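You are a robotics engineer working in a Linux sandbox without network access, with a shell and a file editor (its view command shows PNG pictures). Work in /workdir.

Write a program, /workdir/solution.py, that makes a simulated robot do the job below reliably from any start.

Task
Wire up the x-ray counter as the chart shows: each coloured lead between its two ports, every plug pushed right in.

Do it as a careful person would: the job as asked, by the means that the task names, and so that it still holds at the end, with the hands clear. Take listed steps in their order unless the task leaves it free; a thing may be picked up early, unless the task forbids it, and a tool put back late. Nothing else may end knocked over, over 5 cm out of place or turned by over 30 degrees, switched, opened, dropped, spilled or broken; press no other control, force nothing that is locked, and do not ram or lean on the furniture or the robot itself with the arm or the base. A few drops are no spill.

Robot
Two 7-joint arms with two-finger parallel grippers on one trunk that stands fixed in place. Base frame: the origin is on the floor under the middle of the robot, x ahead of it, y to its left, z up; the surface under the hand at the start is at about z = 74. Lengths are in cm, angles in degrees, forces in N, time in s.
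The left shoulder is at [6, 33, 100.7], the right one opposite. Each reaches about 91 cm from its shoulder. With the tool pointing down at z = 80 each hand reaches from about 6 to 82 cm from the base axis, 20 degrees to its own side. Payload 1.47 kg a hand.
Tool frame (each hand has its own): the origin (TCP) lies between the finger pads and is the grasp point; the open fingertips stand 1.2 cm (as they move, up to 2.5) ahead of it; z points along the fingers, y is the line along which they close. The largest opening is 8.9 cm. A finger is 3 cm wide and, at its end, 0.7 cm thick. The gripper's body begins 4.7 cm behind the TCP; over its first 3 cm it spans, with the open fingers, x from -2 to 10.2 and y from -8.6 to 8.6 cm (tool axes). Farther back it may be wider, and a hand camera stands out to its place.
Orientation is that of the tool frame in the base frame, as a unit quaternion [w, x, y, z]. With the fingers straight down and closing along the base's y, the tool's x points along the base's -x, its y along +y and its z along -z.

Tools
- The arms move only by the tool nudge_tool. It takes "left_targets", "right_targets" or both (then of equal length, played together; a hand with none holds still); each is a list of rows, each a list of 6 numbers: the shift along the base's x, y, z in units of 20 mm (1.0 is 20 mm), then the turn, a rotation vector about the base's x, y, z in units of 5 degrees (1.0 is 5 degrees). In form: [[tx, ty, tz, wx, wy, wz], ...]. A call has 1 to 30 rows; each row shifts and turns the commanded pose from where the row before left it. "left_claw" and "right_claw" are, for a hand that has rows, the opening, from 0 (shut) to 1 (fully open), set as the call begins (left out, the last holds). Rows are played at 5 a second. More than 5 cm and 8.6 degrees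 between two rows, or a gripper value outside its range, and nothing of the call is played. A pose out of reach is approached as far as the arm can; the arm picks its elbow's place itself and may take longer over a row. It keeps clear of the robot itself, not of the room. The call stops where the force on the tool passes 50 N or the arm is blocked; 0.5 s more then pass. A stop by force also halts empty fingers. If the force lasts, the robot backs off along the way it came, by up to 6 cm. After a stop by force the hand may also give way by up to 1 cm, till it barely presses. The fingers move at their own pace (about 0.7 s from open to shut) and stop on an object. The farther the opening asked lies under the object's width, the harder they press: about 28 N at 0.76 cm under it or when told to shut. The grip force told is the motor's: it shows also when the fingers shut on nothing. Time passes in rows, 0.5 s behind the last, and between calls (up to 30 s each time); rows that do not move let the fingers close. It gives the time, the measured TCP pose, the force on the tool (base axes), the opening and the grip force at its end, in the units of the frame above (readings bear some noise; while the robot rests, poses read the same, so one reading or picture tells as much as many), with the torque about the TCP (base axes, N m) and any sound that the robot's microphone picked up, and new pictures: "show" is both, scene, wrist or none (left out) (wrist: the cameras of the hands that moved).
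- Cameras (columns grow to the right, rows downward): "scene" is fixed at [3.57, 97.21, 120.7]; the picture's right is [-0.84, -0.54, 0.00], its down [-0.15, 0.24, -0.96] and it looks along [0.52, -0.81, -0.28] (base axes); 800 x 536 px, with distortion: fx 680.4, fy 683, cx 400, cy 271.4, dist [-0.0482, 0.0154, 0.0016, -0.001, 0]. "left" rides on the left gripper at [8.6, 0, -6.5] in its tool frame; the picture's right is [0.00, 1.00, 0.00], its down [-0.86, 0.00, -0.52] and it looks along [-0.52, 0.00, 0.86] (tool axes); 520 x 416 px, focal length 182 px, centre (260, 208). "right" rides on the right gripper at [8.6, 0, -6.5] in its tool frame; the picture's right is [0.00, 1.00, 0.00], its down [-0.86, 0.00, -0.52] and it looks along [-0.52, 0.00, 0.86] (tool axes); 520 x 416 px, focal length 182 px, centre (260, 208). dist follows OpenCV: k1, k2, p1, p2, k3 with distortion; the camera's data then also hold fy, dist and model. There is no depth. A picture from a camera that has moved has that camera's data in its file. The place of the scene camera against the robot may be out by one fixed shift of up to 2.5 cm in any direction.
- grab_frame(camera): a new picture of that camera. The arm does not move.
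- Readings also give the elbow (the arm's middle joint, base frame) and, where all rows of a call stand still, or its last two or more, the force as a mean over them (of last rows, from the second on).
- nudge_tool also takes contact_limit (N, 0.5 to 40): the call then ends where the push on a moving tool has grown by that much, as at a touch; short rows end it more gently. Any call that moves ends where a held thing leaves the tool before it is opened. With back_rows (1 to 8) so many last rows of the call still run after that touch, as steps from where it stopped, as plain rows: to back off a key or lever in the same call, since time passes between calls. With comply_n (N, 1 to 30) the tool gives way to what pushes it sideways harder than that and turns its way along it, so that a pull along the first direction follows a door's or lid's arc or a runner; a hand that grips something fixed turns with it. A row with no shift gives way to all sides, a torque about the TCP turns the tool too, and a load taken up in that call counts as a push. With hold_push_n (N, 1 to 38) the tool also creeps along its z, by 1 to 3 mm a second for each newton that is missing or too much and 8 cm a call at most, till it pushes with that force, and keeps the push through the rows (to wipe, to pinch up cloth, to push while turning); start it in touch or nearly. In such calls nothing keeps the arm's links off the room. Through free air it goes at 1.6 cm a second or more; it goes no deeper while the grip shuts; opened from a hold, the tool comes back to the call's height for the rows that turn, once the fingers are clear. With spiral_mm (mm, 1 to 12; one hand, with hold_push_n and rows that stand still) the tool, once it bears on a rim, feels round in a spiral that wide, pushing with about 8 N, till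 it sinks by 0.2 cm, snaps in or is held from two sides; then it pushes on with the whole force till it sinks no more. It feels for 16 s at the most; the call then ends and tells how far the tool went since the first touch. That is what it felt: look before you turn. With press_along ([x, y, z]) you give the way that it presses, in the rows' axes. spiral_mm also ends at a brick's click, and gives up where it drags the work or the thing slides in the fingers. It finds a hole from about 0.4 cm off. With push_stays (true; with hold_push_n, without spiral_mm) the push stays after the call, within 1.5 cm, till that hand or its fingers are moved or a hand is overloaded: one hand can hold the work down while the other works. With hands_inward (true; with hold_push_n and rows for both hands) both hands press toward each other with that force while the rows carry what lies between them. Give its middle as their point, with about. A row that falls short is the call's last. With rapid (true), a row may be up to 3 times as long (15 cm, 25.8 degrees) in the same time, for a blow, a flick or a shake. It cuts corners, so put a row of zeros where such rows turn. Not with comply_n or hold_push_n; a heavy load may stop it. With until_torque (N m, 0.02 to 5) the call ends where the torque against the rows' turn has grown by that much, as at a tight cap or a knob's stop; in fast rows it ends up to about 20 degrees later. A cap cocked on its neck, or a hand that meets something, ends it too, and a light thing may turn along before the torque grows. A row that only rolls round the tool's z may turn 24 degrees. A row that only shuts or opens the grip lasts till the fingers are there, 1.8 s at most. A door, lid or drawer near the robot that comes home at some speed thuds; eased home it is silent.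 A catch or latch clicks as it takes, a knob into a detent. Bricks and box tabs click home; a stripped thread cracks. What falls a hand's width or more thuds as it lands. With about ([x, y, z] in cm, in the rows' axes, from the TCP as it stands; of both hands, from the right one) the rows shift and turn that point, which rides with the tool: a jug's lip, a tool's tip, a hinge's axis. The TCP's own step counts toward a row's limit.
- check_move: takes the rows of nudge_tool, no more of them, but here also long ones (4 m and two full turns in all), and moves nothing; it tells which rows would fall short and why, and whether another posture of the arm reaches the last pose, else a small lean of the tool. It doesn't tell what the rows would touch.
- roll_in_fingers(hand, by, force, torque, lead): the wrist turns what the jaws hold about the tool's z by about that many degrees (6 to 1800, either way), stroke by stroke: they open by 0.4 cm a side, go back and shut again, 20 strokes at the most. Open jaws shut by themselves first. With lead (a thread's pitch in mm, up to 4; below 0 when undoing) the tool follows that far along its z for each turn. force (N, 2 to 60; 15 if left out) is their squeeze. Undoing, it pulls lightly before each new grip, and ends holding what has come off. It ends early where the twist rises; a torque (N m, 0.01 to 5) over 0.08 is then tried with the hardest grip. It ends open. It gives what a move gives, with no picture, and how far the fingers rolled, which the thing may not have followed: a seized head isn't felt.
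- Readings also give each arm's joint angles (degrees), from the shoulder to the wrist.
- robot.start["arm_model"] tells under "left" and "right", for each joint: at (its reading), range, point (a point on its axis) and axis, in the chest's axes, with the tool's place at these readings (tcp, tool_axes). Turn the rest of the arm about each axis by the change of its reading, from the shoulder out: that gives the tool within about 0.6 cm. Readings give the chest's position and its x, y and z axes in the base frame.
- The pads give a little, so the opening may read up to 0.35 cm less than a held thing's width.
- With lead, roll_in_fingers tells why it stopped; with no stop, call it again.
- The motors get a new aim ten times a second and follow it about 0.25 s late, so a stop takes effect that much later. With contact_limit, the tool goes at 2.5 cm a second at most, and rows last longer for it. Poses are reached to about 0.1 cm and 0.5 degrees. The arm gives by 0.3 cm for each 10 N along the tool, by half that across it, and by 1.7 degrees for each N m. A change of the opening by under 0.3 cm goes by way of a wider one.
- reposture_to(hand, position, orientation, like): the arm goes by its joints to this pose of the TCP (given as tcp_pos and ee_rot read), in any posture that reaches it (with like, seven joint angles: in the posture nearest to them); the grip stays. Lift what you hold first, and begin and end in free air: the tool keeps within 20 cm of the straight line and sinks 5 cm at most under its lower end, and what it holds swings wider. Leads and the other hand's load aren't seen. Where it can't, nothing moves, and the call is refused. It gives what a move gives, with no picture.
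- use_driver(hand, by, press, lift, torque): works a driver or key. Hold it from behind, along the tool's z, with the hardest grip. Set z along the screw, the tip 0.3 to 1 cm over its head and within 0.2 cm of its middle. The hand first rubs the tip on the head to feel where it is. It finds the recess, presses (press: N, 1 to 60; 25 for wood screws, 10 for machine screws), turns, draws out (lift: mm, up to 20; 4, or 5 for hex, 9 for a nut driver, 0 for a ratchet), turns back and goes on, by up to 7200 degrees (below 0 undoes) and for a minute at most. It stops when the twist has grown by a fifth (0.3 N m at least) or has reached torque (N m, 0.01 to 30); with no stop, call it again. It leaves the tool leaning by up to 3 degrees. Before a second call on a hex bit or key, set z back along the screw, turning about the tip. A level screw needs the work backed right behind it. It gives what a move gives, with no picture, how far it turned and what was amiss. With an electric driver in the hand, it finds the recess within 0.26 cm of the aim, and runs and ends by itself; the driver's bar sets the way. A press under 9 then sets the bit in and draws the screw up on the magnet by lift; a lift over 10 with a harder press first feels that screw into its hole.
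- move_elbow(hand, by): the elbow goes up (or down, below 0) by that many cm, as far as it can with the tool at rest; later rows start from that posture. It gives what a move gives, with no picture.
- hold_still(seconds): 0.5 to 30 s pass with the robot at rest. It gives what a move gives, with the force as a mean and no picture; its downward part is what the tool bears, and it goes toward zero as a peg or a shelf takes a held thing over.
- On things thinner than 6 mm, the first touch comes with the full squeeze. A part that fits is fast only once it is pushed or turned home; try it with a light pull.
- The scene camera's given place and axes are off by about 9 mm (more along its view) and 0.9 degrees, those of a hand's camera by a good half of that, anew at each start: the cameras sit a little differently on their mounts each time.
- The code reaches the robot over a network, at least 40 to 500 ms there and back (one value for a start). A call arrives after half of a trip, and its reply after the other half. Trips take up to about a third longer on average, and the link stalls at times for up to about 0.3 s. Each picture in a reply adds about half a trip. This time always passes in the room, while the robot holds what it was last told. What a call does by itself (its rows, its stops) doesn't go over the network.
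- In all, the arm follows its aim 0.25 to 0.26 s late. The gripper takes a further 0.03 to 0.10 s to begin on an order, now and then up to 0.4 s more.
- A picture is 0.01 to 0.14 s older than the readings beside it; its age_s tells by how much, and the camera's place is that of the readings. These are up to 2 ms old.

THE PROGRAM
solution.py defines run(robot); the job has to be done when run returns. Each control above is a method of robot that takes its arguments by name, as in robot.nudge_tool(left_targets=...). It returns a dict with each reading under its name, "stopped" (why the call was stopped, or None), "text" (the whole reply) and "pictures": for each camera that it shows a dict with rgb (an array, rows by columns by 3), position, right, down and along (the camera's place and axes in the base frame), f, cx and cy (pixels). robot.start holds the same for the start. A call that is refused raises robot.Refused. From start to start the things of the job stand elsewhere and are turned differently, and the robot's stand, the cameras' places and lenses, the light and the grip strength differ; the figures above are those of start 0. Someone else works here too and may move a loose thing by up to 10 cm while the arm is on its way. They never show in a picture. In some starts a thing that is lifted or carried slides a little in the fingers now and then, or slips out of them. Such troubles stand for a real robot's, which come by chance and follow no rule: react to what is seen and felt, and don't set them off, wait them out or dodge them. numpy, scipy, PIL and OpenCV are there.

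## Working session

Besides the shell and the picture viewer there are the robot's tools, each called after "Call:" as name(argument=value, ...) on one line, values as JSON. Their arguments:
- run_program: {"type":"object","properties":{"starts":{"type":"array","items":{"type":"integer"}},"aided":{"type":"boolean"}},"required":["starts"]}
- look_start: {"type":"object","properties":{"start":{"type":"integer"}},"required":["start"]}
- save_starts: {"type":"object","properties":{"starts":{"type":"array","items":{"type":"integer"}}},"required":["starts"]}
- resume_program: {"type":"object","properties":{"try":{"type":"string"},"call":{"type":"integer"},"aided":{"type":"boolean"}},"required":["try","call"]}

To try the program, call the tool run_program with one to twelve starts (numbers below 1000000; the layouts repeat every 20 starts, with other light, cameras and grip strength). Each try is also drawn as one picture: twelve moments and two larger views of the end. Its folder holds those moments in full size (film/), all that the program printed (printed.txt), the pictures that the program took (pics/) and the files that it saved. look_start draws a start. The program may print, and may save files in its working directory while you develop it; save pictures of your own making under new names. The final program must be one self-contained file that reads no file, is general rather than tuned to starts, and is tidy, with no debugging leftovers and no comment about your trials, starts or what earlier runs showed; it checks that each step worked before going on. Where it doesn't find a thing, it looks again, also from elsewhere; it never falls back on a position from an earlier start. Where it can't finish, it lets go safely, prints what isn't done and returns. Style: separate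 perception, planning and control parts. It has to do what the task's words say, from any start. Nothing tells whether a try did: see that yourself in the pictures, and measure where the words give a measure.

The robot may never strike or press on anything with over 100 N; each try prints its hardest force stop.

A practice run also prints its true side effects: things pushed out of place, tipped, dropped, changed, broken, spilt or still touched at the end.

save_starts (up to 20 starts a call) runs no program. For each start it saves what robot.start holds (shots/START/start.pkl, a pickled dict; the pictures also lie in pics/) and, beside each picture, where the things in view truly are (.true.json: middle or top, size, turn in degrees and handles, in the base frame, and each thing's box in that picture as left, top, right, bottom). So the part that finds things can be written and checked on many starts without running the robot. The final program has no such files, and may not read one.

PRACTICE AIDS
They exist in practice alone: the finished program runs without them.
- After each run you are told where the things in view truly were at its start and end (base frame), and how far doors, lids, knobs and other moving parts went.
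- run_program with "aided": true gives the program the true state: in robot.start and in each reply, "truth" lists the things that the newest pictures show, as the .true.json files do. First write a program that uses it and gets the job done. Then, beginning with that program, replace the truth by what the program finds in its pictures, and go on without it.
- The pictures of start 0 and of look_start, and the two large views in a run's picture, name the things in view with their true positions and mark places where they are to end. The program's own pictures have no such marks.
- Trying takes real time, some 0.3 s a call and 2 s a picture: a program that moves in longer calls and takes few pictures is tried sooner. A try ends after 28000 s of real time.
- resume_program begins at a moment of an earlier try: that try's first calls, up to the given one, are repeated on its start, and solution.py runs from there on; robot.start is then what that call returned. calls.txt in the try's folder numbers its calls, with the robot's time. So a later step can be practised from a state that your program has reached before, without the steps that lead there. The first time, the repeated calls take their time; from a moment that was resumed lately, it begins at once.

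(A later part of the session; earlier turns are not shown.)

```bash
cd /workdir; sed -n 331,630p src/d_plan.py
```

```text
def sole_points(opening):
    """Points of the fingers that may meet the floor as they shut from this opening."""
    sides = np.linspace(-1.0, 1.0, 9)
    return np.vstack([corners(FINGER_HALF_WIDTH * sides, (opening / 2 + FINGER_THICKNESS) * sides, (FINGER_TIP,)),
                      *finger_parts(opening)])


def floor_gap(rig, tool, opening):
    points = tool.to_outer(sole_points(opening))
    return (points[:, 2] - rig.floor_z(points, EDGE_GAP)).min()


def grasp_pose(rig, plug, setback, tilt, roll, opening, gap):
    """The tool's pose round the plug, as deep as the board or the table lets the open fingers go."""
    frame = Pose(plug.p, plug.R @ turn("x", roll))
    deepest = -Grip(setback, 0.0, tilt).edge[:, 2].min() - PLUG_RADIUS - 0.1
    tool = frame @ Grip(setback, deepest, tilt).tool_in_plug
    return tool.shifted(frame.R[:, 2] * max(0.0, gap - floor_gap(rig, tool, opening)) / frame.R[2, 2])


def catch_risk(view, colour, plug, floor, setback, opening):
    """How much lead lies where the fingers would pinch it to the plug, and how much under them."""
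    xs, reach = (-setback - 1.0, -setback + 0.7), opening / 2 + FINGER_THICKNESS + 0.2
    others, z = other_colours(colour), floor + CABLE_RADIUS
    across = lead_cover(view, plug, (xs[0], -setback + 2.2), (-0.5, 0.5), plug.p[2] + PLUG_RADIUS, others)
    beside = sum(lead_cover(view, plug, xs, ys, z, others) for ys in ((-0.9, -0.6), (0.6, 0.9)))
    under = sum(lead_cover(view, plug, xs, ys, z) for ys in ((-reach, -0.95), (0.95, reach)))
    return across + beside, under


def bare_spot(view, colour, plug, floor):
    """Where shut fingers can land ahead of the pin: the lead that lies in their way, and the spot's x and y."""
    def cover(x, y):
        return sum(lead_cover(view, plug, xs, ys, floor + CABLE_RADIUS, other_colours(colour))
                   for xs, ys in (((x - 0.2, x + 1.6), (y - 0.9, y + 0.9)), ((-BARREL_END, x), (-0.4, 0.4))))

    spots = itertools.product(PIN_LENGTH[colour] + np.array([0.5, 2.0]), (0.0, 0.7, -0.7, 1.4, -1.4))
    return min((cover(x, y) + 0.005 * (x + abs(y)), x, y) for x, y in spots)


def list_grasps(rig, colour, plug, view):
    """Ways to grasp a loose plug: from above, or by sliding along it, which parts the leads beside it."""
    floor = rig.floor_z(barrel_middle(plug))
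    away = 1.0 if plug.R[:, 1] @ rig.crate.axis > 0 else -1.0
    in_way, ahead, aside = bare_spot(view, colour, plug, floor)
    forward, left, _ = turn("z", plug.yaw).T
    for setback, opening in itertools.product((GRIP_SETBACK, 2.35, 2.0, 1.4), (NARROW, SLIM)):
        pinched, under = catch_risk(view, colour, plug, floor, setback, opening)
        for gap, tilt, roll in itertools.product((FLOOR_GAP, OVER_CABLE), GRASP_TILTS, GRASP_ROLLS):
            tool = grasp_pose(rig, plug, setback, tilt, away * roll, opening, gap)
            grip = Grip.between(tool, plug)
            if grip.bite < LEAST_BITE + 0.05:
                continue
            cost = (3.0 * (not grip.suits_plugging) - 3.0 * min(grip.bite, 0.4) + 0.02 * abs(roll)
                    + 0.04 * abs(tilt - GRIP_TILT) + 1.2 * abs(setback - GRIP_SETBACK) - 0.4 * opening)
            risk = 10.0 * (pinched + under * (gap == FLOOR_GAP))
            yield Grasp(tool, opening, grip, np.zeros(3), (), cost + risk)
            yield Grasp(tool, opening, grip, -rig.crate.axis, (), cost + risk + 0.1)
            opened = tool.shifted((ahead - grip.edge[0, 0]) * forward)
            landed = opened.shifted(aside * left)
            if gap == FLOOR_GAP and tilt >= GRIP_TILT and min(floor_gap(rig, pose, opening)
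                                                              for pose in (landed, opened)) > 0.0:
                yield Grasp(tool, opening, grip, np.zeros(3), (landed, opened), cost + 0.5 + 10.0 * in_way)


def plan_grasp(room, colour, plug, view):
    """The best grasp of a loose plug that touches no unit, or None."""
    for grasp in sorted(list_grasps(room.rig, colour, plug, view), key=lambda grasp: grasp.cost):
        if (grasp.tool.to_outer(body_points())[:, 2].min() > room.rig.board_z + 1.5
                and all(room.admits(pose, grasp.opening, 0.35) for pose in grasp.poses)):
            return grasp
    return None


def plugging_pose(port, grip, gap):
    """The tool's pose with the plug in line with the port and its shoulder `gap` short of it."""
    return (port @ grip.tool_in_plug).shifted(-gap * port.axis)


def pressing_pose(port, gap):
    """The tool's pose with the fingers' front corners astride the boot, `gap` behind a seated barrel."""
    corner = Grip(0.0, 0.0, GRIP_TILT).edge[1]
    return plugging_pose(port, Grip(BARREL_END + corner[0], -corner[2], GRIP_TILT), gap)


def plan_resting_place(room, load, y, tethers):
    """Where to lay a held plug down near `y`: much as it lay, clear of other leads and easy to grasp.

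    It is not drawn away from the `tethers`, the ports that hold its lead.
    """
    rig, side = room.rig, SIDE[room.hand]
    origin_x = rig.crate.to_local(load.origin.p)[0]
    heading = side * (wrist_angles(room.hand, Pose(load.origin.p, tool_attitude(load.origin.yaw)))[0] - rig.crate.yaw)

    def place(x, shift, turned):
        plug = rig.crate @ level_pose(x, y + shift, 0.0, side * max(min(heading, 110.0) - turned, 0.0))
        return plug.shifted(UP * (rig.floor_z(barrel_middle(plug)) + PLUG_RADIUS - plug.p[2]))

    def cost(spot):
        x, shift, turned = spot
        plug = place(*spot)
        cover = lead_cover(load.view, plug, (-BOOT_END, PIN_LENGTH[load.colour]), (-1.7, 1.7),
                           rig.board_z + CABLE_RADIUS, other_colours(load.colour))
        on_edge = not rig.is_level(plug.to_outer(corners((0.0, -BOOT_END), (-2.0, 2.0), (0.0,))), 1.0)
        pull = sum(max(0.0, np.linalg.norm(plug.p - port.p) - np.linalg.norm(load.origin.p - port.p))
                   for port in tethers)
        return cover + 20.0 * on_edge + pull + 0.3 * abs(x - origin_x) + 0.6 * abs(shift) + 0.05 * turned

    spots = itertools.product(np.arange(-17.0, -6.9, 0.5), np.arange(-6.0, 6.1, 1.5), (0.0, 25.0, 50.0))
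    regrasp = Grip(GRIP_SETBACK, 2.2, GRIP_TILT)
    return next((plug for plug in itertools.starmap(place, sorted(spots, key=cost))
                 if room.admits(plug @ regrasp.tool_in_plug, SLIM, 0.8, 2.5)
                 and room.admits(plug @ load.grip.tool_in_plug, SLIM, 0.8)), place(-12.0, 0.0, 0.0))


def likely_end(rig, spots, anchors):
    """Where a lead whose plug does not show may end: over the table's edge, or far from its other end."""
    places = np.array([spot.p for spot in spots])
    depths = rig.crate.to_local(places)[:, 0]
    if depths.min() < -23.0:
        return places[depths.argmin()] - 5.0 * rig.crate.axis
    anchor = np.mean(anchors or places, axis=0)
    end = places[np.linalg.norm(places - anchor, axis=1).argmax()]
    return end + 5.0 * unit(end - anchor)


def plan_haul(room, view, colour, spots, end):
    """The tool's poses for pinching a cable near its loose end, and for laying that end in the open."""
    rig, others = room.rig, other_colours(colour)

    def pinch_cost(spot):
        crowded = (lead_cover(view, spot, (-1.7, 1.7), (-1.9, 1.9), spot.p[2], others)
                   + sum(lead_cover(view, spot, (-2.0, 2.0), ys, spot.p[2], [colour]) for ys in ((-1, -0.5), (0.5, 1))))
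        distance = np.linalg.norm(spot.p - end)
        return distance + 10.0 * crowded + 30.0 * (distance < 4.0)

    def release_place(spot, side, x):
        """An end that lies far from the pinch is towed: it would not follow a sideways move."""
        from_x, from_y, _ = rig.crate.to_local(spot.p)
        ahead = 0.8 * max(0.0, x - from_x) - np.clip(np.linalg.norm(spot.p - end) - 8.0, 0.0, 8.0)
        y = np.clip(from_y + side * ahead, BOARD_Y[0] + 10.0, BOARD_Y[1] - 10.0)
        return rig.crate @ level_pose(x, y, FINGER_TIP + 0.6, 90.0 * side)

    def release_cost(place):
        crowded = lead_cover(view, place, (-2.0, 9.0), (-1.7, 1.7), rig.board_z + CABLE_RADIUS, others)
        return crowded + 0.3 * abs(rig.crate.to_local(place.p)[0] + 11.5)

    for spot in sorted(spots, key=pinch_cost):
        heading = wrap(spot.yaw + 180.0 * (spot.axis @ (end - spot.p) < 0) - rig.crate.yaw)
        side = np.sign(heading) if within(abs(heading), (30.0, 150.0)) else SIDE[room.hand]
        place = min((release_place(spot, side, x) for x in np.arange(-16.0, -8.9)), key=release_cost)
        for yaw, turned in itertools.product((spot.yaw, spot.yaw + 180.0), (wrap(90.0 * side - heading), 0.0)):
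            pinch = Pose(spot.p + UP * (FINGER_TIP - CABLE_RADIUS + FLOOR_GAP), tool_attitude(yaw))
            release = Pose(place.p, tool_attitude(yaw + turned))
            swing = wrist_angles(room.hand, release)[0] - wrist_angles(room.hand, pinch)[0]
            poses = (pose.shifted(height * UP) for pose in (pinch, release) for height in (0.0, 5.0))
            if (abs(swing - turned) < 1.0 and floor_gap(rig, pinch, SLIM) > 0.0
                    and all(room.admits(pose, SLIM, 0.4) for pose in poses)):
                return pinch, release
    return None


def is_cornered(rig, plug):
    """Whether a plug lies so near the panels that the hand has little room beside it."""
    return rig.crate.to_local(barrel_middle(plug))[0] > -5.4


def list_rakes(room, view, colour, spot):
    """Ways to set the shut fingers down behind a cable, leaning over it, and draw it away from the panels."""
    crate, others = room.rig.crate, other_colours(colour)
    outward = -spot.R[:, 1] @ crate.axis
    across = Pose(spot.p, turn("z", spot.yaw + 90.0 * np.sign(outward)))
    stroke = np.clip(crate.to_local(spot.p)[0] + 9.5, 4.0, 8.0)
    crowded = (lead_cover(view, across, (0.0, stroke + 1.0), (-2.0, 2.0), spot.p[2], others)
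               + 10.0 * lead_cover(view, across, (-2.2, -0.5), (-1.7, 1.7), spot.p[2], others))
    for lean, sign in itertools.product((10.0, 20.0, 30.0, 40.0), (1.0, -1.0)) if abs(outward) > 0.5 else ():
        behind = 0.4 + 0.012 * lean
        axes = tool_attitude(across.yaw + 90.0 * sign, 0.0, sign * lean)
        foot = across.to_outer([-behind, 0.0, 2 * FLOOR_GAP - CABLE_RADIUS])
        landed = Pose(foot - axes @ [0.0, -sign * FINGER_THICKNESS, FINGER_TIP], axes)
        awkward = abs(SIDE[room.hand] * wrist_angles(room.hand, landed)[0] - 90.0)
        yield (crowded + 0.05 * lean + 0.005 * awkward,
               (landed.shifted(-3.0 * axes[:, 2]), landed, landed.shifted((behind + stroke) * across.axis)))


def plan_rake(room, view, colour, plug):
    """The tool's poses for raking a plug out by its cable: above that, behind it, and out; or None."""
    rakes = [(cost + distance, poses) for spot in find_cable(view, room.rig, colour)
             if 2.8 < (distance := np.linalg.norm(spot.p - barrel_middle(plug))) < 10.0
             for cost, poses in list_rakes(room, view, colour, spot)]
    return next((poses for _, poses in sorted(rakes, key=lambda rake: rake[0])
                 if all(room.admits(pose, 0.0, 0.3) for pose in poses)), None)


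# ----------------------------------------------------------------------------------------------
# Planning: the order of the work
# ----------------------------------------------------------------------------------------------

# Along the crate's y: where each hand can pick a plug up, and where it can push one in.
PICKING_RANGE = {"left": (-24.0, 57.0), "right": (-33.0, 34.0)}
PLUGGING_RANGE = {"left": (-9.0, 45.0), "right": (-30.0, 22.0)}
SNAG_COST, DRAG_COST = 10.0, 3.0


def other_hand(hand):
    return HANDS[1 - HANDS.index(hand)]


def nearer_hand(y):
    return "left" if y > 5.0 else "right"


def raking_hand(linkages, crate, plug):
    """The one whose arm is least folded or stretched when the hand leans away from the panels there."""
    wrist = plug.p + WRIST_LENGTH * (UP - 0.5 * crate.axis)
    return min(linkages, key=lambda linkage: abs(np.linalg.norm(wrist - linkage.points[0]) - 45.0)).hand


@dataclass(frozen=True, eq=False)
class Errand:
    """A loose plug and the port it belongs in, with their places in the crate's frame."""
    colour: str
    plug: Pose
    port: str
    plug_x: float
    plug_y: float
    port_y: float
    hand: str


def choose_hand(rig, plug, port_y, side):
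    """If it can, the hand on the `side` of this end of the lead: that one turns the cable into a plain loop."""
    yaw = wrap(plug.yaw - rig.crate.yaw)
    return min(HANDS, key=lambda hand: (not within(rig.y_of(plug), np.add(PICKING_RANGE[hand], (-5.0, 5.0))),
                                        within(SIDE[hand] * yaw, (-90.0, -25.0)),
                                        not within(port_y, PLUGGING_RANGE[hand]), hand != side))


def list_errands(rig, colour, ports, empty, plugs):
    """Pairs a lead's loose plugs with its empty ports so that its ends do not cross."""
    def errand(plug, port):
        port_y = rig.y_of(rig.port(port))
        hand = choose_hand(rig, plug, port_y, HANDS[ports.index(port)])
        return Errand(colour, plug, port, *rig.crate.to_local(plug.p)[:2], port_y, hand)

    pairings = ([errand(*pair) for pair in zip(plugs, order)] for order in itertools.permutations(empty))
    return min(pairings, key=lambda errands: sum((e.plug_y - e.port_y) ** 2 for e in errands))


def snag(hanging_y, from_y, to_y):
    """1 if a plug carried between these places crosses a hanging cable; less if it only starts near it."""
    if (hanging_y - to_y) * (from_y - to_y) < 0:
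        return 0.0
    return float(np.clip(1.0 - (abs(hanging_y - to_y) - abs(from_y - to_y)) / 4.5, 0.0, 1.0))


def harm(first, later):
    """The cost of doing one errand before another.

    A cable that hangs from its port is in the way of the plugs that have to cross it. And the cables
    are stiff: an end carried toward the other, still loose end pushes that one about.
    """
    if first.colour != later.colour:
        return SNAG_COST * snag(first.port_y, later.plug_y, later.port_y)
    pushed = (first.port_y - first.plug_y) * np.sign(later.plug_y - first.plug_y)
    return max(0.0, pushed - np.clip(-first.plug_x - 3.5, 0.0, 9.0))


def harms_by_first(errands):
    """For each errand, the least harm of doing all of them with that one first."""
    harms = [[harm(first, later) for later in errands] for first in errands]

    @functools.lru_cache(maxsize=None)
    def by_first(left):
        return [sum(harms[i][j] for j in left - {i}) + min(by_first(left - {i}), default=0.0) for i in sorted(left)]

    return by_first(frozenset(range(len(errands))))


def plan_drag(errands, hanging_ys):
    """A plug and the shift along y by which to draw its whole lead to a better place, or None."""
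    best = (min(harms_by_first(errands)), None)
    for pulled, trailing in itertools.permutations(errands, 2):
        for shift in np.sign(pulled.plug_y - trailing.plug_y) * np.arange(4.0, 25.0):
            if pulled.colour == trailing.colour and within(pulled.plug_y + shift, PICKING_RANGE[pulled.hand]):
                after = [replace(e, plug_y=e.plug_y + shift * (e.colour == pulled.colour)) for e in errands]
                snags = sum(snag(y, pulled.plug_y, pulled.plug_y + shift) for y in hanging_ys)
                cost = min(harms_by_first(after)) + SNAG_COST * snags + DRAG_COST + 0.05 * abs(shift)
                if cost < best[0]:
                    best = (cost, (pulled, shift))
    return best[1]


def next_errand(errands, attempts, hand):
    """The one that does least harm, unless it keeps failing; among equals, the hand at work goes on."""
    costs = [harm + 0.3 * (errand.hand != hand) + 100.0 * (attempts[errand.port] // 5)
             for errand, harm in zip(errands, harms_by_first(errands))]
    return errands[int(np.argmin(costs))]
```

```bash
cd /workdir; sed -n 1,370p src/e_control.py
```

```text
# ----------------------------------------------------------------------------------------------
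# Control: one arm
# ----------------------------------------------------------------------------------------------

STILL = [0.0] * 6
ASTRIDE = 0.85  # the opening that clears a plug's boot, but not its barrel
PLUG_HELD, CABLE_HELD = (1.15, 1.5), (0.05, 0.8)  # what the opening reads
ARM_STIFFNESS = 20.0  # N per cm, toward the panel
ARM_SAG = 0.25  # cm that the hand would sink for each cm of push toward the panel


class Hitch(Exception):
    """A step did not work; the job looks again and retries."""


def row_between(a, b):
    spin = Rotation.from_matrix(b.R @ a.R.T).as_rotvec(degrees=True)
    return [float(value) for value in (*(b.p - a.p) / 2.0, *spin / 5.0)]


class Arm:
    """Moves one hand and keeps its latest readings, its camera and its own measure of the rig."""

    def __init__(self, robot, hand):
        self.robot, self.hand = robot, hand
        self.reply = robot.start
        self.eye, self.linkage = Eye(robot.start, hand), Linkage(robot.start, hand)
        self.rig = None
        self.load = None
        self.sounds = Counter()
        self.knocks = 0

    @property
    def pose(self):
        return tool_pose(self.reply, self.hand)

    @property
    def posture(self):
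        return np.array(self.reply[self.hand + "_joint angles"], float)

    @property
    def opening(self):
        return float(self.reply[self.hand + "_gripper_width"])

    @property
    def force(self):
        return np.array(self.reply.get(self.hand + "_mean force", self.reply[self.hand + "_ft_force"]))

    @property
    def points(self):
        points = hand_points(round(self.opening * 4) / 4)
        return np.vstack([points, plug_points(self.load.colour, self.load.grip)]) if self.load else points

    def take(self, reply):
        self.reply = reply
        heard = " ".join(line for line in reply["text"].splitlines() if line.startswith("heard"))
        self.sounds.update(sound for sound in ("snap", "pop") if sound in heard)

    def play(self, rows, opening=None, look=False, **options):
        """Plays the rows. Returns why they were stopped, or None."""
        if opening is not None:
            options[self.hand + "_claw"] = float(np.clip(opening / FULL_OPENING, 0.0, 1.0))
        for first in range(0, len(rows), 30):
            show = "wrist" if look and first + 30 >= len(rows) else "none"
            self.take(self.robot.nudge_tool(**{self.hand + "_targets": rows[first:first + 30]}, show=show, **options))
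            if self.reply["stopped"]:
                break
        return self.reply["stopped"]

    def rows_along(self, waypoints, step):
        rows, last = [], self.pose
        for waypoint in waypoints:
            if np.abs(row_between(last, waypoint)).max() > 0.005:
                for pose in between(self.hand, last, waypoint, step, np.clip(2.4 * step, 3.0, 8.0)):
                    rows.append(row_between(last, pose))
                    last = pose
                rows.append(STILL)
        return rows + [STILL]

    def swing_for(self, *waypoints):
        return plan_swing(self.linkage, self.rig.crate, self.posture,
                          path_through(self.hand, self.pose, waypoints, 4.0, 10.0))

    def reposture(self, reading, posture):
        """Goes by the joints into this posture, with the tool where it was at that reading."""
        self.take(self.robot.reposture_to(hand=self.hand, position=reading[self.hand + "_tcp_pos"],
                                          orientation=reading[self.hand + "_ee_rot"], like=list(map(float, posture))))
        if self.reply["stopped"]:
            self.knocks += 1
            raise Hitch(f"the {self.hand} arm was stopped")

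    def swing(self, postures):
        """Swings the elbow, with the hand at rest in free air."""
        reading = self.reply
        for posture in postures:
            self.reposture(reading, posture)

    def move(self, *waypoints, step=4.0, opening=None, look=False):
        """Goes through free air; with `look`, returns the view from the last waypoint."""
        start = self.pose
        stopped = self.play(self.rows_along(waypoints, step) + [STILL] * look, opening, look)
        if stopped and ("blocked" in stopped or "limit" in stopped):
            self.knocks += 1
            self.back_off([start, *path_through(self.hand, start, waypoints, 2.0, 5.0)])
        if stopped:
            raise Hitch(f"the {self.hand} hand was {stopped.split(';')[0]}")
        if np.linalg.norm(self.pose.p - waypoints[-1].p) > 1.5:
            raise Hitch(f"the {self.hand} hand fell short of its goal")
        return ColourView(self.eye, self.reply) if look else None

    def back_off(self, path):
        """Goes a few steps back along the path on which the arm has met something."""
        reached = int(np.argmin([np.linalg.norm(row_between(self.pose, pose)) for pose in path]))
        self.play(self.rows_along([path[max(0, reached - 4)]], 1.5))

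    def line_up(self, goal, free_axis, tolerance=0.06):
        """Corrects the pose until it is right across `free_axis`; along it, less care is taken."""
        for _ in range(5):
            error = goal.p - self.pose.p
            along = error @ free_axis
            turned = 5.0 * np.linalg.norm(row_between(self.pose, goal)[3:])
            if np.linalg.norm(error - along * free_axis) < tolerance and abs(along) < 0.3 and turned < 1.0:
                break
            self.move(goal, step=1.5)
            tolerance += 0.015

    def feel_to(self, *waypoints, limit=4.0, step=0.3):
        """Goes slowly to the last waypoint or to the first touch. Returns whether it touched."""
        return bool(self.play(self.rows_along(waypoints, step), contact_limit=limit))

    def feel_down(self, goal):
        """Like feel_to, but goes on if the hand has stayed high without touching anything."""
        if not self.feel_to(goal) and self.pose.p[2] > goal.p[2] + 0.08:
            self.feel_to(goal)

    def push(self, way, force):
        """Pushes level along `way`, starting in touch or nearly."""
        self.play([STILL] * 12, hold_push_n=force, press_along=unit(way + ARM_SAG * UP).tolist())

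    def ease_off(self, way):
        """Draws back until the hand no longer pushes."""
        for _ in range(3):
            push = -self.force @ way
            if push < 4.0:
                break
            back = self.pose.shifted(-(way + ARM_SAG * UP) * push / ARM_STIFFNESS / 2)
            self.play([row_between(self.pose, back)] * 2 + [STILL] * 3)

    def set_opening(self, opening):
        self.play([STILL] * 2, opening)

    def let_go(self, opening=NARROW):
        self.load = None
        self.set_opening(opening)

    def set_down(self):
        """Lowers what the hand holds until it touches something, and lets go."""
        if self.load:
            self.feel_to(self.pose.shifted(UP * (TABLE_Z + FINGER_TIP - self.pose.p[2])), limit=3.0, step=0.5)
        self.let_go(SLIM)


# ----------------------------------------------------------------------------------------------
# Control: what is known of the leads
# ----------------------------------------------------------------------------------------------

RIGHT_IN = 0.3  # a plug that shows farther out of its socket than this is pressed again
MOST_FUMBLES, MOST_RAKES = 2, 3


class Progress:
    """The chart's wiring, the plugs that are in their ports, and where the others lie."""

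    def __init__(self):
        self.wiring = {}  # colour: its two ports, the left one first
        self.gaps = {}  # port with a plug in it: how far that plug last showed from right in
        self.fast = set()  # ports whose plugs are known to be right in
        self.loose = {colour: [] for colour in COLOURS}
        self.fumbles = Counter()  # by colour: failed grasps since the lead was last moved
        self.attempts, self.rakes = Counter(), Counter()  # by port

    def colour_of(self, port):
        return next(colour for colour, ports in self.wiring.items() if port in ports)

    def filled(self, colour):
        return [port for port in self.wiring[colour] if port in self.gaps]

    def empty(self, colour):
        return [port for port in self.wiring[colour] if port not in self.gaps]

    def unfinished(self):
        return [(colour, port) for colour, ports in self.wiring.items() for port in ports if port not in self.fast]

    def lost(self):
        return [colour for colour in COLOURS if len(self.loose[colour]) < len(self.empty(colour))]

    def is_awkward(self, colour):
        """Whether a plug of this lead cannot be grasped as it lies."""
        return self.fumbles[colour] >= MOST_FUMBLES

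    def forget(self, colour, plug):
        self.loose[colour] = [other for other in self.loose[colour] if other is not plug]

    def note_ports(self, view, rig):
        for colour, ports in self.wiring.items():
            for port in (port for port in ports if shows_port(view, rig.port(port))):
                gap = plug_gap(view, colour, rig.port(port))
                if gap is None or gap > RIGHT_IN:
                    self.fast.discard(port)
                if gap is None:
                    self.gaps.pop(port, None)
                else:
                    self.gaps[port] = gap

    def note_plugs(self, view, rig, colour):
        """Updates the places of this colour's loose plugs, and returns those that are in view."""
        count = len(self.empty(colour))
        seen = find_loose_plugs(view, rig, colour, self.filled(colour))[:count] if count else []
        for plug in seen:
            nearest = min(self.loose[colour], key=lambda other: np.linalg.norm(other.p - plug.p), default=None)
            if nearest is not None and np.linalg.norm(nearest.p - plug.p) < 15.0:
                self.forget(colour, nearest)
        self.loose[colour] = (seen + self.loose[colour])[:count]
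        return seen

    def note_all(self, view, rig):
        self.note_ports(view, rig)
        for colour in COLOURS:
            self.note_plugs(view, rig, colour)

    def errands(self, rig):
        return [errand for colour, ports in self.wiring.items()
                for errand in list_errands(rig, colour, ports, self.empty(colour), self.loose[colour])]


# ----------------------------------------------------------------------------------------------
# Control: the job
# ----------------------------------------------------------------------------------------------

MOST_STEPS, MOST_ATTEMPTS, MOST_DRAGS, MOST_SEARCHES, MOST_KNOCKS = 70, 12, 6, 5, 4
PUSH_FORCE, PRESS_FORCE = 20.0, 22.0


class Job:
    def __init__(self, robot):
        self.robot = robot
        self.troubles = (Hitch, robot.Refused)
        self.arms = {hand: Arm(robot, hand) for hand in HANDS}
        self.arm = self.arms["left"]  # the one at work
        self.progress = Progress()
        self.drags = self.searches = 0

    # Moving about

    def room(self, arm):
        return Room(arm.rig, self.progress.gaps, arm.linkage)

    def travel(self, arm, goal, *onward, later=(), look=False, opening=None):
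        """Takes the hand over the leads and round the units to the goal, then straight onward.

        The arm gets a posture that also suits the poses which it is to reach `later`.
        """
        room = self.room(arm)
        if arm.pose.p[2] < arm.rig.board_z + TRAVEL_HEIGHT - 0.5:
            arm.move(rise_pose(room, arm.pose, arm.points), step=2.0)

        def plan():
            waypoints = plan_route(room, arm.pose, goal, arm.points) + list(onward)
            return waypoints, arm.swing_for(*waypoints, *later)

        route, postures = plan()
        if not arm.load and (postures is None or is_flipped(arm.posture)):
            self.unwind(arm)
            route, postures = plan()
        if postures is None:
            raise Hitch(f"the {arm.hand} elbow has no room on that way")
        arm.swing(postures)
        return arm.move(*route, step=2.5 if arm.load else 4.0, look=look, opening=opening)

    def unwind(self, arm):
        """Lifts the empty hand well over the units, and takes the arm back to how it stood at the start."""
        high = Pose(arm.rig.crate.to_outer([-12.0, arm.rig.y_of(arm.pose), 26.0]), arm.pose.R)
        arm.move(*plan_route(self.room(arm), arm.pose, high, arm.points))
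        arm.reposture(self.robot.start, self.robot.start[arm.hand + "_joint angles"])

    def descend(self, arm, goal, **options):
        """Travels to a low pose by way of the place above it."""
        return self.travel(arm, rise_pose(self.room(arm), goal, arm.points), goal, **options)

    def park(self, arm, work_y):
        goal = parking_pose(arm.hand, arm.rig.crate, work_y)
        if np.linalg.norm(goal.p - arm.pose.p) > 3.0:
            self.travel(arm, goal, opening=NARROW)

    def take_turn(self, hand, *ys):
        """Parks the other hand clear of these places along the crate, and returns this one's arm."""
        self.park(self.arms[other_hand(hand)], min(ys) if hand == "left" else max(ys))
        self.arm = self.arms[hand]
        return self.arm

    # Looking

    def find_rig(self):
        """Finds the board, from other places too if need be, and has each hand survey it."""
        views = [View(arm.eye, self.robot.start) for arm in self.arms.values()]
        for shift in ([-6.0, 5.0, 0.0], [6.0, 8.0, 3.0], [0.0, 0.0, 0.0]):
            crate = find_board(views)
            for arm in self.arms.values():
                arm.rig = Rig({"crate": crate, "detector": crate @ level_pose(0, DETECTOR_Y, 0, 0)})
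            try:
                self.survey(self.take_turn("right", 0.0), 0.0)
                self.survey(self.take_turn("left", 13.0), 13.0)
                return
            except self.troubles as trouble:
                print(f"Looking again: {trouble}.")
            views = [self.travel(arm, tool_pose(self.robot.start, hand).shifted(shift), look=True)
                     for hand, arm in self.arms.items()]
        raise Hitch("the counter was not found")

    def survey(self, arm, y):
        """Finds both units, and calibrates this hand's camera on their sockets."""
        view = self.travel(arm, survey_poses(arm.eye, arm.rig.crate, y)[0], look=True, opening=NARROW)
        crate = find_unit(view, ports_of("crate"), arm.rig.crate)
        detector = crate and find_unit(view, ports_of("detector"), crate[0] @ level_pose(0, DETECTOR_Y, 0, 0))
        if not detector:
            raise Hitch("the sockets were not found")
        arm.rig = Rig({"crate": crate[0], "detector": detector[0]})
        arm.eye.neutral = board_chroma(view, arm.rig.crate)
        sightings = [(view, {**crate[1], **detector[1]})]
        for pose in survey_poses(arm.eye, arm.rig.crate, y)[1:]:
            view = self.travel(arm, pose, look=True)
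            sightings.append((view, track_ports(view, arm.rig, PORTS, 1.2)))
            arm.rig, miss = calibrate(arm.eye, arm.rig, sightings)
        if miss > 0.5 or min(len(seen) for _, seen in sightings) < 4:
            raise Hitch("the sockets' places do not agree between the views")

    def read_wiring(self):
        """Reads the chart in one picture after another, until two agree."""
        arm = self.take_turn("left", 13.0)
        views = (self.travel(arm, pose, look=True).rgb for pose in chart_poses(arm.eye, arm.rig.crate)
                 if arm.linkage.reaches(pose))
        readings = []
        for rgb in itertools.chain([self.robot.start["pictures"]["scene"]["rgb"]], views):
            reading = read_chart(rgb)
            if reading in readings:
                return reading
            if reading:
                readings.append(reading)
        if len(readings) != 1:
            raise Hitch("the chart could not be read")
        return readings[0]

    def overview(self, arm, y, x=-12.0):
        y = float(np.clip(y, -20.0, 42.0))
        self.take_turn(arm.hand, y)
        return self.travel(arm, overview_pose(arm.linkage, arm.eye, arm.rig.crate, y, x), look=True)

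    def look_over(self, arm, y, x=-12.0):
        """Looks down on the board and notes the plugs, both in the ports and loose. Returns the view."""
        view = self.overview(arm, y, x)
        self.progress.note_all(view, arm.rig)
        return view

    def search(self):
        """Looks from one place after another for missing plugs; hauls in a lead whose end does not show."""
        views = []
        for y, x in ((20.0, -12.0), (-2.0, -12.0), (-20.0, -15.0), (-4.0, -20.0), (20.0, -20.0), (42.0, -15.0)):
            views.append(self.look_over(self.arms[nearer_hand(y)], y, x))
```

```bash
cd /workdir; sed -n 371,725p src/e_control.py
```

```text
            if not self.progress.lost():
                return
        self.searches += 1
        rig, lost = self.arm.rig, self.progress.lost()
        colour = lost[self.searches % len(lost)]
        spots = [spot for view in views for spot in find_cable(view, rig, colour)]
        if not spots:
            raise Hitch(f"the {colour} lead was not found")
        anchors = [pose.p for pose in [*map(rig.port, self.progress.filled(colour)), *self.progress.loose[colour]]]
        self.haul(colour, likely_end(rig, spots, anchors))

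    def refind_units(self, arm):
        """Looks whether a unit has been moved, and if so tells both arms its new place."""
        y = 13.0 if arm.hand == "left" else 0.0
        self.take_turn(arm.hand, y)
        view = self.travel(arm, survey_poses(arm.eye, arm.rig.crate, y)[0], look=True)
        for name, known in list(arm.rig.units.items()):
            empty = [port for port in ports_of(name) if port not in self.progress.gaps]
            found = known
            if len(empty) > 1:
                found = (find_unit(view, empty, known) or [known])[0]
            elif empty and (shift := port_shift(view, arm.rig, empty[0], 1.5)) is not None:
                found = known.shifted(shift)
            if np.linalg.norm(found.p - known.p) > 0.5:
                for each in self.arms.values():
                    each.rig.units[name] = each.rig.units[name] @ known.inverse() @ found

    # Handling a lead

    def need(self, plan, colour, purpose):
        """Passes a plan on; where there is none, the lead has to be laid differently first."""
        if plan is None:
            self.progress.fumbles[colour] = MOST_FUMBLES
            raise Hitch(f"there is no room to {purpose} the {colour} plug")
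        return plan

    def measure_plug(self, arm, colour, expected):
        """Looks at a loose plug from above, from the side and from close by.

        Returns its pose, the grasp for it and the view from above.
        """
        room = self.room(arm)
        above = self.need(plug_view_pose(room, arm.eye, expected), colour, "look at")
        top = self.travel(arm, above, look=True, opening=NARROW)
        self.progress.forget(colour, expected)
        seen = self.progress.note_plugs(top, arm.rig, colour)
        flat = min(seen, key=lambda other: np.linalg.norm(other.p - expected.p), default=None)
        if flat is None or np.linalg.norm(flat.p - expected.p) > 6.0 or abs(wrap(flat.yaw - expected.yaw)) > 45.0:
            raise Hitch(f"the {colour} plug is not where it was")
        self.progress.forget(colour, flat)
        views = [top]

        def refit(view):
            views.append(view)
            plug = fit_loose_plug(views, colour, flat, arm.rig.floor_z(barrel_middle(flat)))
            if plug is None:
                raise Hitch(f"the views of the {colour} plug do not agree")
            return plug, self.need(plan_grasp(room, colour, plug, top), colour, "grasp")

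        beside = self.need(plug_view_pose(room, arm.eye, flat, top), colour, "look at")
        _, grasp = refit(self.travel(arm, beside, look=True))
        close = self.descend(arm, grasp.lifted(3.0), later=[grasp.tool], look=True, opening=grasp.opening)
        return *refit(close), top

    def reach_round(self, arm, grasp):
        """Brings the open fingers beside the plug: from above, or from its front along the floor."""
        if grasp.parting:
            landed, opened = grasp.parting
            arm.move(landed.shifted(3.0 * UP), landed.shifted(1.0 * UP), step=1.5, opening=0.0)
            arm.line_up(landed.shifted(1.0 * UP), UP, 0.15)
            arm.feel_down(landed)
            arm.set_opening(grasp.opening)
            arm.feel_to(opened, grasp.tool, step=0.4)
        else:
            arm.move(grasp.lifted(1.3), step=1.5, opening=grasp.opening)
            arm.line_up(grasp.lifted(1.3), UP, 0.12)
        if arm.opening < grasp.opening - 0.5:
            arm.knocks += 1
            raise Hitch(f"the {arm.hand} fingers do not open")
        arm.feel_down(grasp.tool)

    def pick_up(self, arm, colour, expected):
        """Grasps a loose plug and lifts it."""
        plug, grasp, view = self.measure_plug(arm, colour, expected)
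        self.progress.fumbles[colour] += 1
        self.reach_round(arm, grasp)
        if Grip.between(arm.pose, plug).bite < LEAST_BITE:
            raise Hitch(f"the fingers met something beside the {colour} plug")
        arm.set_opening(0.0)
        if not within(arm.opening, PLUG_HELD):
            arm.set_opening(grasp.opening)
            raise Hitch(f"the fingers did not shut on the {colour} plug alone")
        self.progress.fumbles[colour] = 0
        arm.load = Load(colour, Grip.between(arm.pose, plug), plug, view)
        arm.move(grasp.lifted(2.0), step=1.0)

    def put_down(self, arm, y):
        """Lays the held plug on a free spot near this y and lets go.

        Where it can, the hand keeps low: a cable that is lifted turns over and rolls its far plug aside.
        """
        room, tethers = self.room(arm), [arm.rig.port(port) for port in self.progress.filled(arm.load.colour)]
        goal = plan_resting_place(room, arm.load, y, tethers) @ arm.load.grip.tool_in_plug
        above = goal.shifted(1.5 * UP)
        if is_open_way(room, arm.pose, above, arm.points) and arm.swing_for(above) == []:
            arm.move(above, step=1.2)
        else:
            self.descend(arm, above)
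        arm.feel_to(goal.shifted(-0.2 * UP), limit=3.0)
        arm.let_go(SLIM)

    def put_back(self, arm):
        """Empties the hand: a plug that it still holds goes back to where it lay."""
        if arm.load and arm.opening > CABLE_HELD[0]:
            self.put_down(arm, arm.rig.y_of(arm.load.origin))
        elif arm.load or arm.opening < SLIM - 0.3:
            arm.let_go(SLIM)

    def drag(self, errand, shift):
        """Draws a whole lead along the board by one of its plugs."""
        arm = self.take_turn(errand.hand, errand.plug_y, errand.plug_y + shift)
        middle = np.mean([arm.rig.y_of(plug) for plug in self.progress.loose[errand.colour]])
        self.pick_up(arm, errand.colour, errand.plug)
        self.progress.loose[errand.colour] = []
        self.put_down(arm, errand.plug_y + shift)
        self.look_over(arm, middle + shift)

    def haul(self, colour, end):
        """Takes a lead by its cable, near this loose end, and lays that end in the open."""
        self.progress.fumbles[colour] = 0
        y = self.arm.rig.crate.to_local(end)[1]
        arm = self.arms[nearer_hand(y)]

        def plan(view):
            poses = plan_haul(self.room(arm), view, colour, find_cable(view, arm.rig, colour), end)
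            if poses is None:
                raise Hitch(f"there is no room to pinch the {colour} cable")
            return poses

        pinch, _ = plan(self.look_over(arm, y, -14.0))
        pinch, release = plan(self.descend(arm, pinch.shifted(5.0 * UP), look=True, opening=SLIM))
        way = [pinch.shifted(5.0 * UP), release.shifted(5.0 * UP), release]
        self.descend(arm, way[0], later=[pinch, *way])
        arm.feel_down(pinch)
        arm.set_opening(0.0)
        if not within(arm.opening, CABLE_HELD):
            raise Hitch(f"the fingers did not shut on the {colour} cable alone")
        self.progress.loose[colour] = []
        arm.feel_to(*way, limit=8.0, step=0.8)
        arm.let_go(SLIM)
        self.look_over(arm, y)

    def rake(self, errand):
        """Draws a plug out from the panels with the shut fingers."""
        arm = self.arms[raking_hand([arm.linkage for arm in self.arms.values()], self.arm.rig.crate, errand.plug)]
        view = self.look_over(arm, errand.plug_y)
        plug = min(self.progress.loose[errand.colour], default=errand.plug,
                   key=lambda other: np.linalg.norm(other.p - errand.plug.p))
        poses = plan_rake(self.room(arm), view, errand.colour, plug)
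        if poses is None:
            self.progress.rakes[errand.port] = MOST_RAKES
            return
        above, behind, out = poses
        self.descend(arm, above, later=[behind, out], opening=0.0)
        arm.line_up(above, behind.R[:, 2], 0.12)
        arm.feel_down(behind)
        arm.feel_to(out, limit=8.0, step=0.5)
        self.progress.fumbles[errand.colour] = 0
        self.look_over(arm, errand.plug_y)

    # Plugging in

    def line_up_with_port(self, arm, port):
        """Brings the held plug's pin close in front of the socket. Returns the socket's pose."""
        colour, grip = arm.load.colour, arm.load.grip
        near, home = (plugging_pose(arm.rig.port(port), grip, gap) for gap in (PIN_LENGTH[colour] + 2.0, 0.0))
        view = self.descend(arm, near, later=[home], look=True)
        if not (within(arm.opening, PLUG_HELD) and sits_as_gripped(view, colour, grip)):
            raise Hitch(f"the {colour} plug has slid in the fingers")
        shift = port_shift(view, arm.rig, port, 0.8)
        if shift is None:
            raise Hitch(f"{port} is not where it was")
        arm.rig.shift_owner(port, shift)
        socket = arm.rig.port(port)
        arm.line_up(plugging_pose(socket, grip, PIN_LENGTH[colour] + 0.6), socket.axis)
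        return socket

    def plug_in(self, arm, port):
        """Feels the held plug's pin into the socket, pushes it home and lets go."""
        socket = self.line_up_with_port(arm, port)
        colour, home, start = arm.load.colour, plugging_pose(socket, arm.load.grip, 0.0), arm.pose

        def entered():
            gap = (home.p - arm.pose.p) @ socket.axis
            return gap < PIN_LENGTH[colour] - 0.2 and within(arm.opening, PLUG_HELD)

        arm.sounds["snap"] = 0
        arm.feel_to(home, step=0.15)
        if not entered() and within(arm.opening, PLUG_HELD):
            arm.play([STILL] * 5, hold_push_n=10.0, spiral_mm=6.0, press_along=socket.axis.tolist())
        if not entered():
            arm.ease_off(socket.axis)
            arm.move(start.shifted(-1.5 * socket.axis), step=1.0)
            raise Hitch(f"the {colour} plug did not find its way into {port}")
        arm.push(socket.axis, PUSH_FORCE)
        self.leave_port(arm, port, felt_home=False)

    def press_home(self, port):
        """Presses a plug that is in its socket by the back of its barrel, where it cannot slip."""
        y = self.arm.rig.y_of(self.arm.rig.port(port))
        arm = self.take_turn(self.arm.hand if within(y, PLUGGING_RANGE[self.arm.hand]) else nearer_hand(y), y)
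        socket = arm.rig.port(port)
        home, behind = pressing_pose(socket, 0.0), pressing_pose(socket, max(self.progress.gaps[port], 0.0) + 0.6)
        self.descend(arm, behind.shifted(2.5 * UP), later=[behind, home], opening=NARROW)
        arm.feel_to(behind)
        arm.line_up(behind, socket.axis, 0.1)
        arm.set_opening(ASTRIDE)
        arm.sounds["snap"] = 0
        arm.feel_to(home, step=0.15)
        arm.push(socket.axis, PRESS_FORCE)
        self.leave_port(arm, port, felt_home=(home.p - arm.pose.p) @ socket.axis < RIGHT_IN)

    def leave_port(self, arm, port, felt_home):
        """Lets go of a plug in its socket, and looks whether all plugs are right in.

        A plug that has just snapped in shows where the panel now is: the units give a little when pushed.
        """
        socket, snapped = arm.rig.port(port), arm.sounds["snap"] > 0
        arm.ease_off(socket.axis)
        arm.let_go()
        self.progress.gaps[port] = 0.0
        if snapped or felt_home:
            self.progress.fast.add(port)
        behind = arm.pose.shifted(-1.5 * socket.axis)
        arm.move(behind, behind.shifted(3.0 * UP), step=1.0)
        view = self.overview(arm, 0.5 * arm.rig.y_of(socket) + 4.5 + 4.0 * SIDE[arm.hand])
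        gap = plug_gap(view, self.progress.colour_of(port), socket)
        if snapped and gap is not None and abs(gap) < 2 * RIGHT_IN:
            arm.rig.shift_owner(port, -gap * socket.axis)
        self.progress.note_all(view, arm.rig)

    def connect(self, errand):
        """Plugs one end in, or, if this hand's hold does not suit that, lays it ready for a new grasp."""
        arm = self.take_turn(errand.hand, errand.plug_y, errand.port_y)
        self.pick_up(arm, errand.colour, errand.plug)
        in_range = within(errand.port_y, PLUGGING_RANGE[arm.hand])
        if in_range and arm.load.grip.suits_plugging:
            self.plug_in(arm, errand.port)
        else:
            y = errand.plug_y if in_range else float(np.clip(errand.plug_y, -16.0, 27.0))
            self.put_down(arm, y)
            self.look_over(arm, y)

    # The whole job

    def step(self):
        """Does the next piece of work. Returns False if there is none."""
        progress, rig = self.progress, self.arm.rig
        if sum(arm.sounds.pop("pop", 0) for arm in self.arms.values()):
            progress.fast.clear()
        for port in progress.gaps:
            if port not in progress.fast and progress.attempts[port] < MOST_ATTEMPTS:
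                progress.attempts[port] += 1
                self.press_home(port)
                return True
        if progress.lost() and self.searches < MOST_SEARCHES:
            self.search()
            return True
        errands = [errand for errand in progress.errands(rig) if progress.attempts[errand.port] < MOST_ATTEMPTS]
        if not errands:
            return False
        for errand in errands:
            if is_cornered(rig, errand.plug) and progress.rakes[errand.port] < MOST_RAKES:
                progress.rakes[errand.port] += 1
                self.rake(errand)
                return True
        drag = plan_drag(errands, self.room(self.arm).hanging_ys)
        if drag and self.drags < MOST_DRAGS and not progress.is_awkward(drag[0].colour):
            self.drags += 1
            self.drag(*drag)
            return True
        errand = next_errand(errands, progress.attempts, self.arm.hand)
        progress.attempts[errand.port] += 1
        if progress.is_awkward(errand.colour) or progress.attempts[errand.port] % 4 == 0:
            self.haul(errand.colour, barrel_middle(errand.plug))
        else:
            self.connect(errand)
        return True

    def recover(self):
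        """Frees the hand after a hitch, and looks at how things stand now."""
        arm = self.arm
        try:
            self.put_back(arm)
            y = arm.rig.y_of(arm.pose)
            self.refind_units(arm)
            self.look_over(arm, y)
        except self.troubles as trouble:
            print(f"Letting go: {trouble}.")
            arm.set_down()

    def wire_up(self):
        """Works until nothing is left to do, and a last look at all ports confirms that."""
        self.find_rig()
        self.progress.wiring = self.read_wiring()
        checked = False
        for _ in range(MOST_STEPS):
            if sum(arm.knocks for arm in self.arms.values()) >= MOST_KNOCKS:
                raise Hitch("the arms keep meeting something")
            try:
                if self.step():
                    checked = False
                elif checked:
                    return
                else:
                    for y in (22.0, -2.0):
                        self.look_over(self.arms[nearer_hand(y)], y)
                    checked = True
            except self.troubles as trouble:
                print(f"Trying again: {trouble}.")
                self.recover()

    def withdraw(self):
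        """Leaves both hands empty and clear of the leads."""
        for arm in (self.arm, self.arms[other_hand(self.arm.hand)]):
            try:
                if arm.rig is not None:
                    self.put_back(arm)
                    self.park(arm, 9.0)
            except self.troubles as trouble:
                print(f"The {arm.hand} hand is not parked: {trouble}.")
                arm.set_down()

    def report(self):
        if not self.progress.wiring:
            print("Not done: no lead is plugged in.")
        elif not self.progress.unfinished():
            print("Done: all four leads are right in their ports.")
        for colour, port in self.progress.unfinished():
            print(f"Not done: the {colour} lead is not right in {port}.")


def run(robot):
    job = Job(robot)
    try:
        job.wire_up()
    except job.troubles as trouble:
        print(f"Giving up: {trouble}.")
    finally:
        job.withdraw()
        job.report()
```

```bash
cd /workdir; cat tmp/ctx.py; cat dev/tail.py; for r in runs/015_*; do echo $r; grep -E "Trying|Letting|Not done|Giving" $r/printed.txt; done
```

```text
import sys,re
def clean(l): return re.sub(r' q\[[^]]*\]','',l.rstrip())[:int(__import__('os').environ.get('W',190))]
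pat=sys.argv[1]; before=int(sys.argv[2])
for run in sys.argv[3:]:
    L=[l for l in open(f'/workdir/runs/{run}/log.txt') if not re.match(r'# (plug_gap|find_|calibrate|read_chart|plan_swing)',l)]
    last=-9
    for i,l in enumerate(L):
        if l.startswith('!!') and re.search(pat,l):
            if i-last>2:
                head=[x for x in L[:i] if x.startswith('=====')][-1]
                print('-----',run,head.strip())
                for x in L[max(0,i-before):i+1]: print(clean(x))
            last=i


import pickle as _pk, time as _time
np.set_printoptions(precision=2, suppress=True, linewidth=200)
_S = {'n': 0, 'job': None}
def _note(*a):
    with open('log.txt', 'a') as f: print(*a, file=f)
def _loc(arm, pose):
    l = arm.rig.crate.inverse() @ pose
    return f"({l.p[0]:.2f},{l.p[1]:.2f},{l.p[2]:.2f}) y{l.yaw:.0f} p{l.pitch:.1f}"
def _save(name, reply, arm=None):
    d = dict(reply); d['pictures'] = {c: {**p, 'rgb': cv2.imencode('.png', np.asarray(p['rgb']))[1]} for c, p in reply.get('pictures', {}).items()}
    if arm is not None and arm.rig is not None:
        d['dbg'] = dict(hand=arm.hand, error=arm.eye.error, neutral=arm.eye.neutral, mount=(arm.eye.mount.p, arm.eye.mount.R),
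                        rig={k: (u.p, u.R) for k, u in arm.rig.units.items()}, seated=dict(_S['job'].progress.gaps),
                        load=arm.load and (arm.load.colour, arm.load.grip.setback, arm.load.grip.height, arm.load.grip.tilt))
    _pk.dump(d, open(name + '.pkl', 'wb'))
_play = Arm.play
def _play2(self, rows, opening=None, look=False, **o):
    r = _play(self, rows, opening, look, **o); l = self.reply; h = self.hand; _S['n'] += 1
    ex = [x[:230].replace('the force on the tool changed by as much as was asked', 'TOUCH') for x in l['text'].split('\n') if not x.startswith(('left_', 'right_', 'clock', 'chest', 'left joints', 'right joints', 'stops so far', 'hardest press'))]
    ex = [x[:x.index('TOUCH') + 5] if 'TOUCH' in x else x for x in ex]
    tag = ''
    if l.get('pictures'): tag = f"PIC {_S['n']:03d}"; _save(f"v{_S['n']:03d}", l, self)
    a = wrist_angles(h, self.pose); p = self.rig.crate.to_local(self.pose.p) if self.rig else self.pose.p
    _note(f"  {_S['n']:3d} t{l['clock']:6.1f} {h[0]} n{len(rows):2d} p{p} a{np.round(a,1)} F{np.round(self.force,1)} w{self.opening:.2f} g{l[h+'_gripper_force']:.0f} ey{l[h+'_elbow'][1]:.0f} q{[round(x) for x in l[h+'_joint angles']]}", {k: v for k, v in o.items() if k != 'press_along'} or '', tag, ex or '')
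    if l.get('pictures') and 'truth' in l and self.load:
        T = [t for t in l['truth'] if t['name'] == self.load.colour + ' plug']
        if T:
            P = self.pose @ self.load.grip.plug_in_tool; c = P.to_outer([PIN_LENGTH[self.load.colour] / 2 - 2, 0, 0])
            t = min(T, key=lambda t: np.linalg.norm(t['centre'] - c))
            _note('        truth-believed', t['centre'] - c, 'tilt', t['tilt'], 'believed pitch', round(P.pitch, 1))
    return r
Arm.play = _play2
def _trace(owner, name, show, before=None):
    f = getattr(owner, name) if not isinstance(owner, dict) else owner[name]
    def g(*a, **k):
        if before: _note('=====', name, before(*a, **k))
        try: r = f(*a, **k)
        except Hitch as e:
            _note('!!', name, 'HITCH', e); raise
        m = show and show(r, *a, **k)
        if m: _note('#', name, m)
        return r
    if isinstance(owner, dict): owner[name] = g
    else: setattr(owner, name, g)
_G = globals()
def _arm(v): return _S['job'].arms[v.eye.hand]
def _truth(arm, colour, pose):
    T = [t for t in arm.reply.get('truth', []) if t['name'] == colour + ' plug']
    if not T: return ''
    c = pose.to_outer([PIN_LENGTH[colour] / 2 - 2, 0, 0]); t = min(T, key=lambda t: np.linalg.norm(t['centre'] - c))
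    return f" T{t['centre'] - c} tilt {t['tilt']}"
_fo = fit_outline
def fit_outline(*a, **k):
    _S['fit'] = _fo(*a, **k); return _S['fit']
def _held(r, v, c, grip):
    G = Grip.between(v.tool, _S['fit'][0]); px = v.project(barrel_middle(_S['fit'][0]))[1] - v.project(barrel_middle(v.tool @ grip.plug_in_tool))[1]
    return f"{r} d {G.setback-grip.setback:.2f} {G.height-grip.height:.2f} {G.tilt-grip.tilt:.1f} px {px:.1f} agree {_S['fit'][1][0]:.2f}"
_trace(_G, 'calibrate', lambda r, eye, *a: f"{eye.hand} {eye.error} miss {r[1]:.2f} {r[0].crate.p} {r[0].crate.yaw:.2f} n {len(a[1][-1][1])}")
_trace(_G, 'find_loose_plugs', lambda r, v, rig, c, *a: r and c + ' ' + '; '.join(f"{_loc(_arm(v), p)}" for p in r))
_trace(_G, 'fit_plug', lambda r, vs, c, g, flat: len(vs) > 1 and f"{c} flat={flat} {_loc(_arm(vs[0]), r[0])} {np.array(r[1])}" + _truth(_arm(vs[0]), c, r[0]))
_trace(_G, 'plan_grasp', lambda r, *a, **k: f"open {r.opening} sb {r.grip.setback:.2f} h {r.grip.height:.2f} tilt {r.grip.tilt:.1f} bite {r.grip.bite:.2f} roll {wrist_angles('left', r.tool)[2]:.0f} cost {r.cost:.2f}" + (f" PART {r.tool.to_local(r.parting[0].p)}" if r.parting else '') if r else 'none')
_trace(_G, 'sits_as_gripped', _held)
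_trace(_G, 'port_shift', lambda r, v, rig, port, *a: f"{port} {r}")
_trace(_G, 'read_chart', lambda r, *a: f"{r}")
_trace(_G, 'find_unit', lambda r, v, ports, guess: f"{len(ports)} " + (f"{guess.to_local(r[0].p)} {r[0].yaw - guess.yaw:.1f}" if r else 'none'))
_trace(_G, 'plan_resting_place', lambda r, room, *a: _loc(room, r))
_trace(_G, 'plan_haul', lambda r, room, v, c, spots, end: f"{c} n{len(spots)} end {room.rig.crate.to_local(end)} " + (f"{_loc(room, r[0])} -> {_loc(room, r[1])}" if r else 'none'))
_trace(_G, 'plan_rake', lambda r, room, v, c, plug: f"{c} {_loc(room, plug)} " + (f"{_loc(room, r[1])} {wrist_angles(room.hand, r[1])} -> {_loc(room, r[2])}" if r else 'none'))
_trace(Job, 'rake', None, lambda job, e: e.colour)
_trace(_G, 'plan_swing', lambda r, L, c, q, path: r != [] and f"{L.hand} {np.round(q)} -> {r and np.round(r[-1])} n{r and len(r)}")
_trace(Job, 'haul', None, lambda job, c, end: c)
_trace(Job, 'put_down', None, lambda job, arm, y: f"{y:.1f}")
_trace(Job, 'travel', None)
_trace(Job, 'unwind', lambda r, job, arm: f'{arm.posture} {arm.pose.p} t{arm.reply["clock"]} ' + arm.reply['text'][:150].replace('\n', '|'), lambda job, arm: arm.hand)
_trace(_G, 'plug_gap', lambda r, v, c, s: (r is not None or _S['fit'][1][0] > 0.4) and f"{c} y{_arm(v).rig.y_of(s):.0f} gap {r if r is None else round(r, 2)} agree {_S['fit'][1][0]:.2f}" + _truth(_arm(v), c, s))
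_trace(Job, 'connect', None, lambda job, e: f"{e.colour} {e.port} {e.hand} y{e.plug_y:.1f}")
_trace(Job, 'drag', None, lambda job, e, s: f"{e.colour} {e.hand} {s:.1f}")
_trace(Job, 'press_home', None, lambda job, port: port)
for _n in ('search', 'recover', 'withdraw'): _trace(Job, _n, None, lambda job: '')
_init = Job.__init__
def _init2(self, robot):
    _init(self, robot); _S['job'] = self
Job.__init__ = _init2
_run = run
def run(robot):
    t0 = _time.time()
    _run(robot)
    print('sim', max(a.reply['clock'] for a in _S['job'].arms.values()), 'real', round(_time.time() - t0), 'grip', _S.get('grip'))
_trace(Job, 'pick_up', lambda r, job, arm, *a: _S.update(grip=arm.reply[arm.hand + '_gripper_force']))
runs/015_start100
Trying again: the blue plug has slid in the fingers.
Trying again: the blue plug has slid in the fingers.
runs/015_start101
Trying again: the fingers met something beside the yellow plug.
runs/015_start102
runs/015_start103
Trying again: the fingers met something beside the blue plug.
Trying again: the blue plug has slid in the fingers.
runs/015_start104
runs/015_start105
Trying again: the red plug is not where it was.
runs/015_start106
Trying again: the fingers met something beside the yellow plug.
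runs/015_start107
runs/015_start108
Trying again: the red plug is not where it was.
runs/015_start109
Trying again: the red plug has slid in the fingers.
runs/015_start110
Trying again: the blue plug has slid in the fingers.
Trying again: the blue plug has slid in the fingers.
Trying again: the fingers did not shut on the blue cable alone.
runs/015_start111
```

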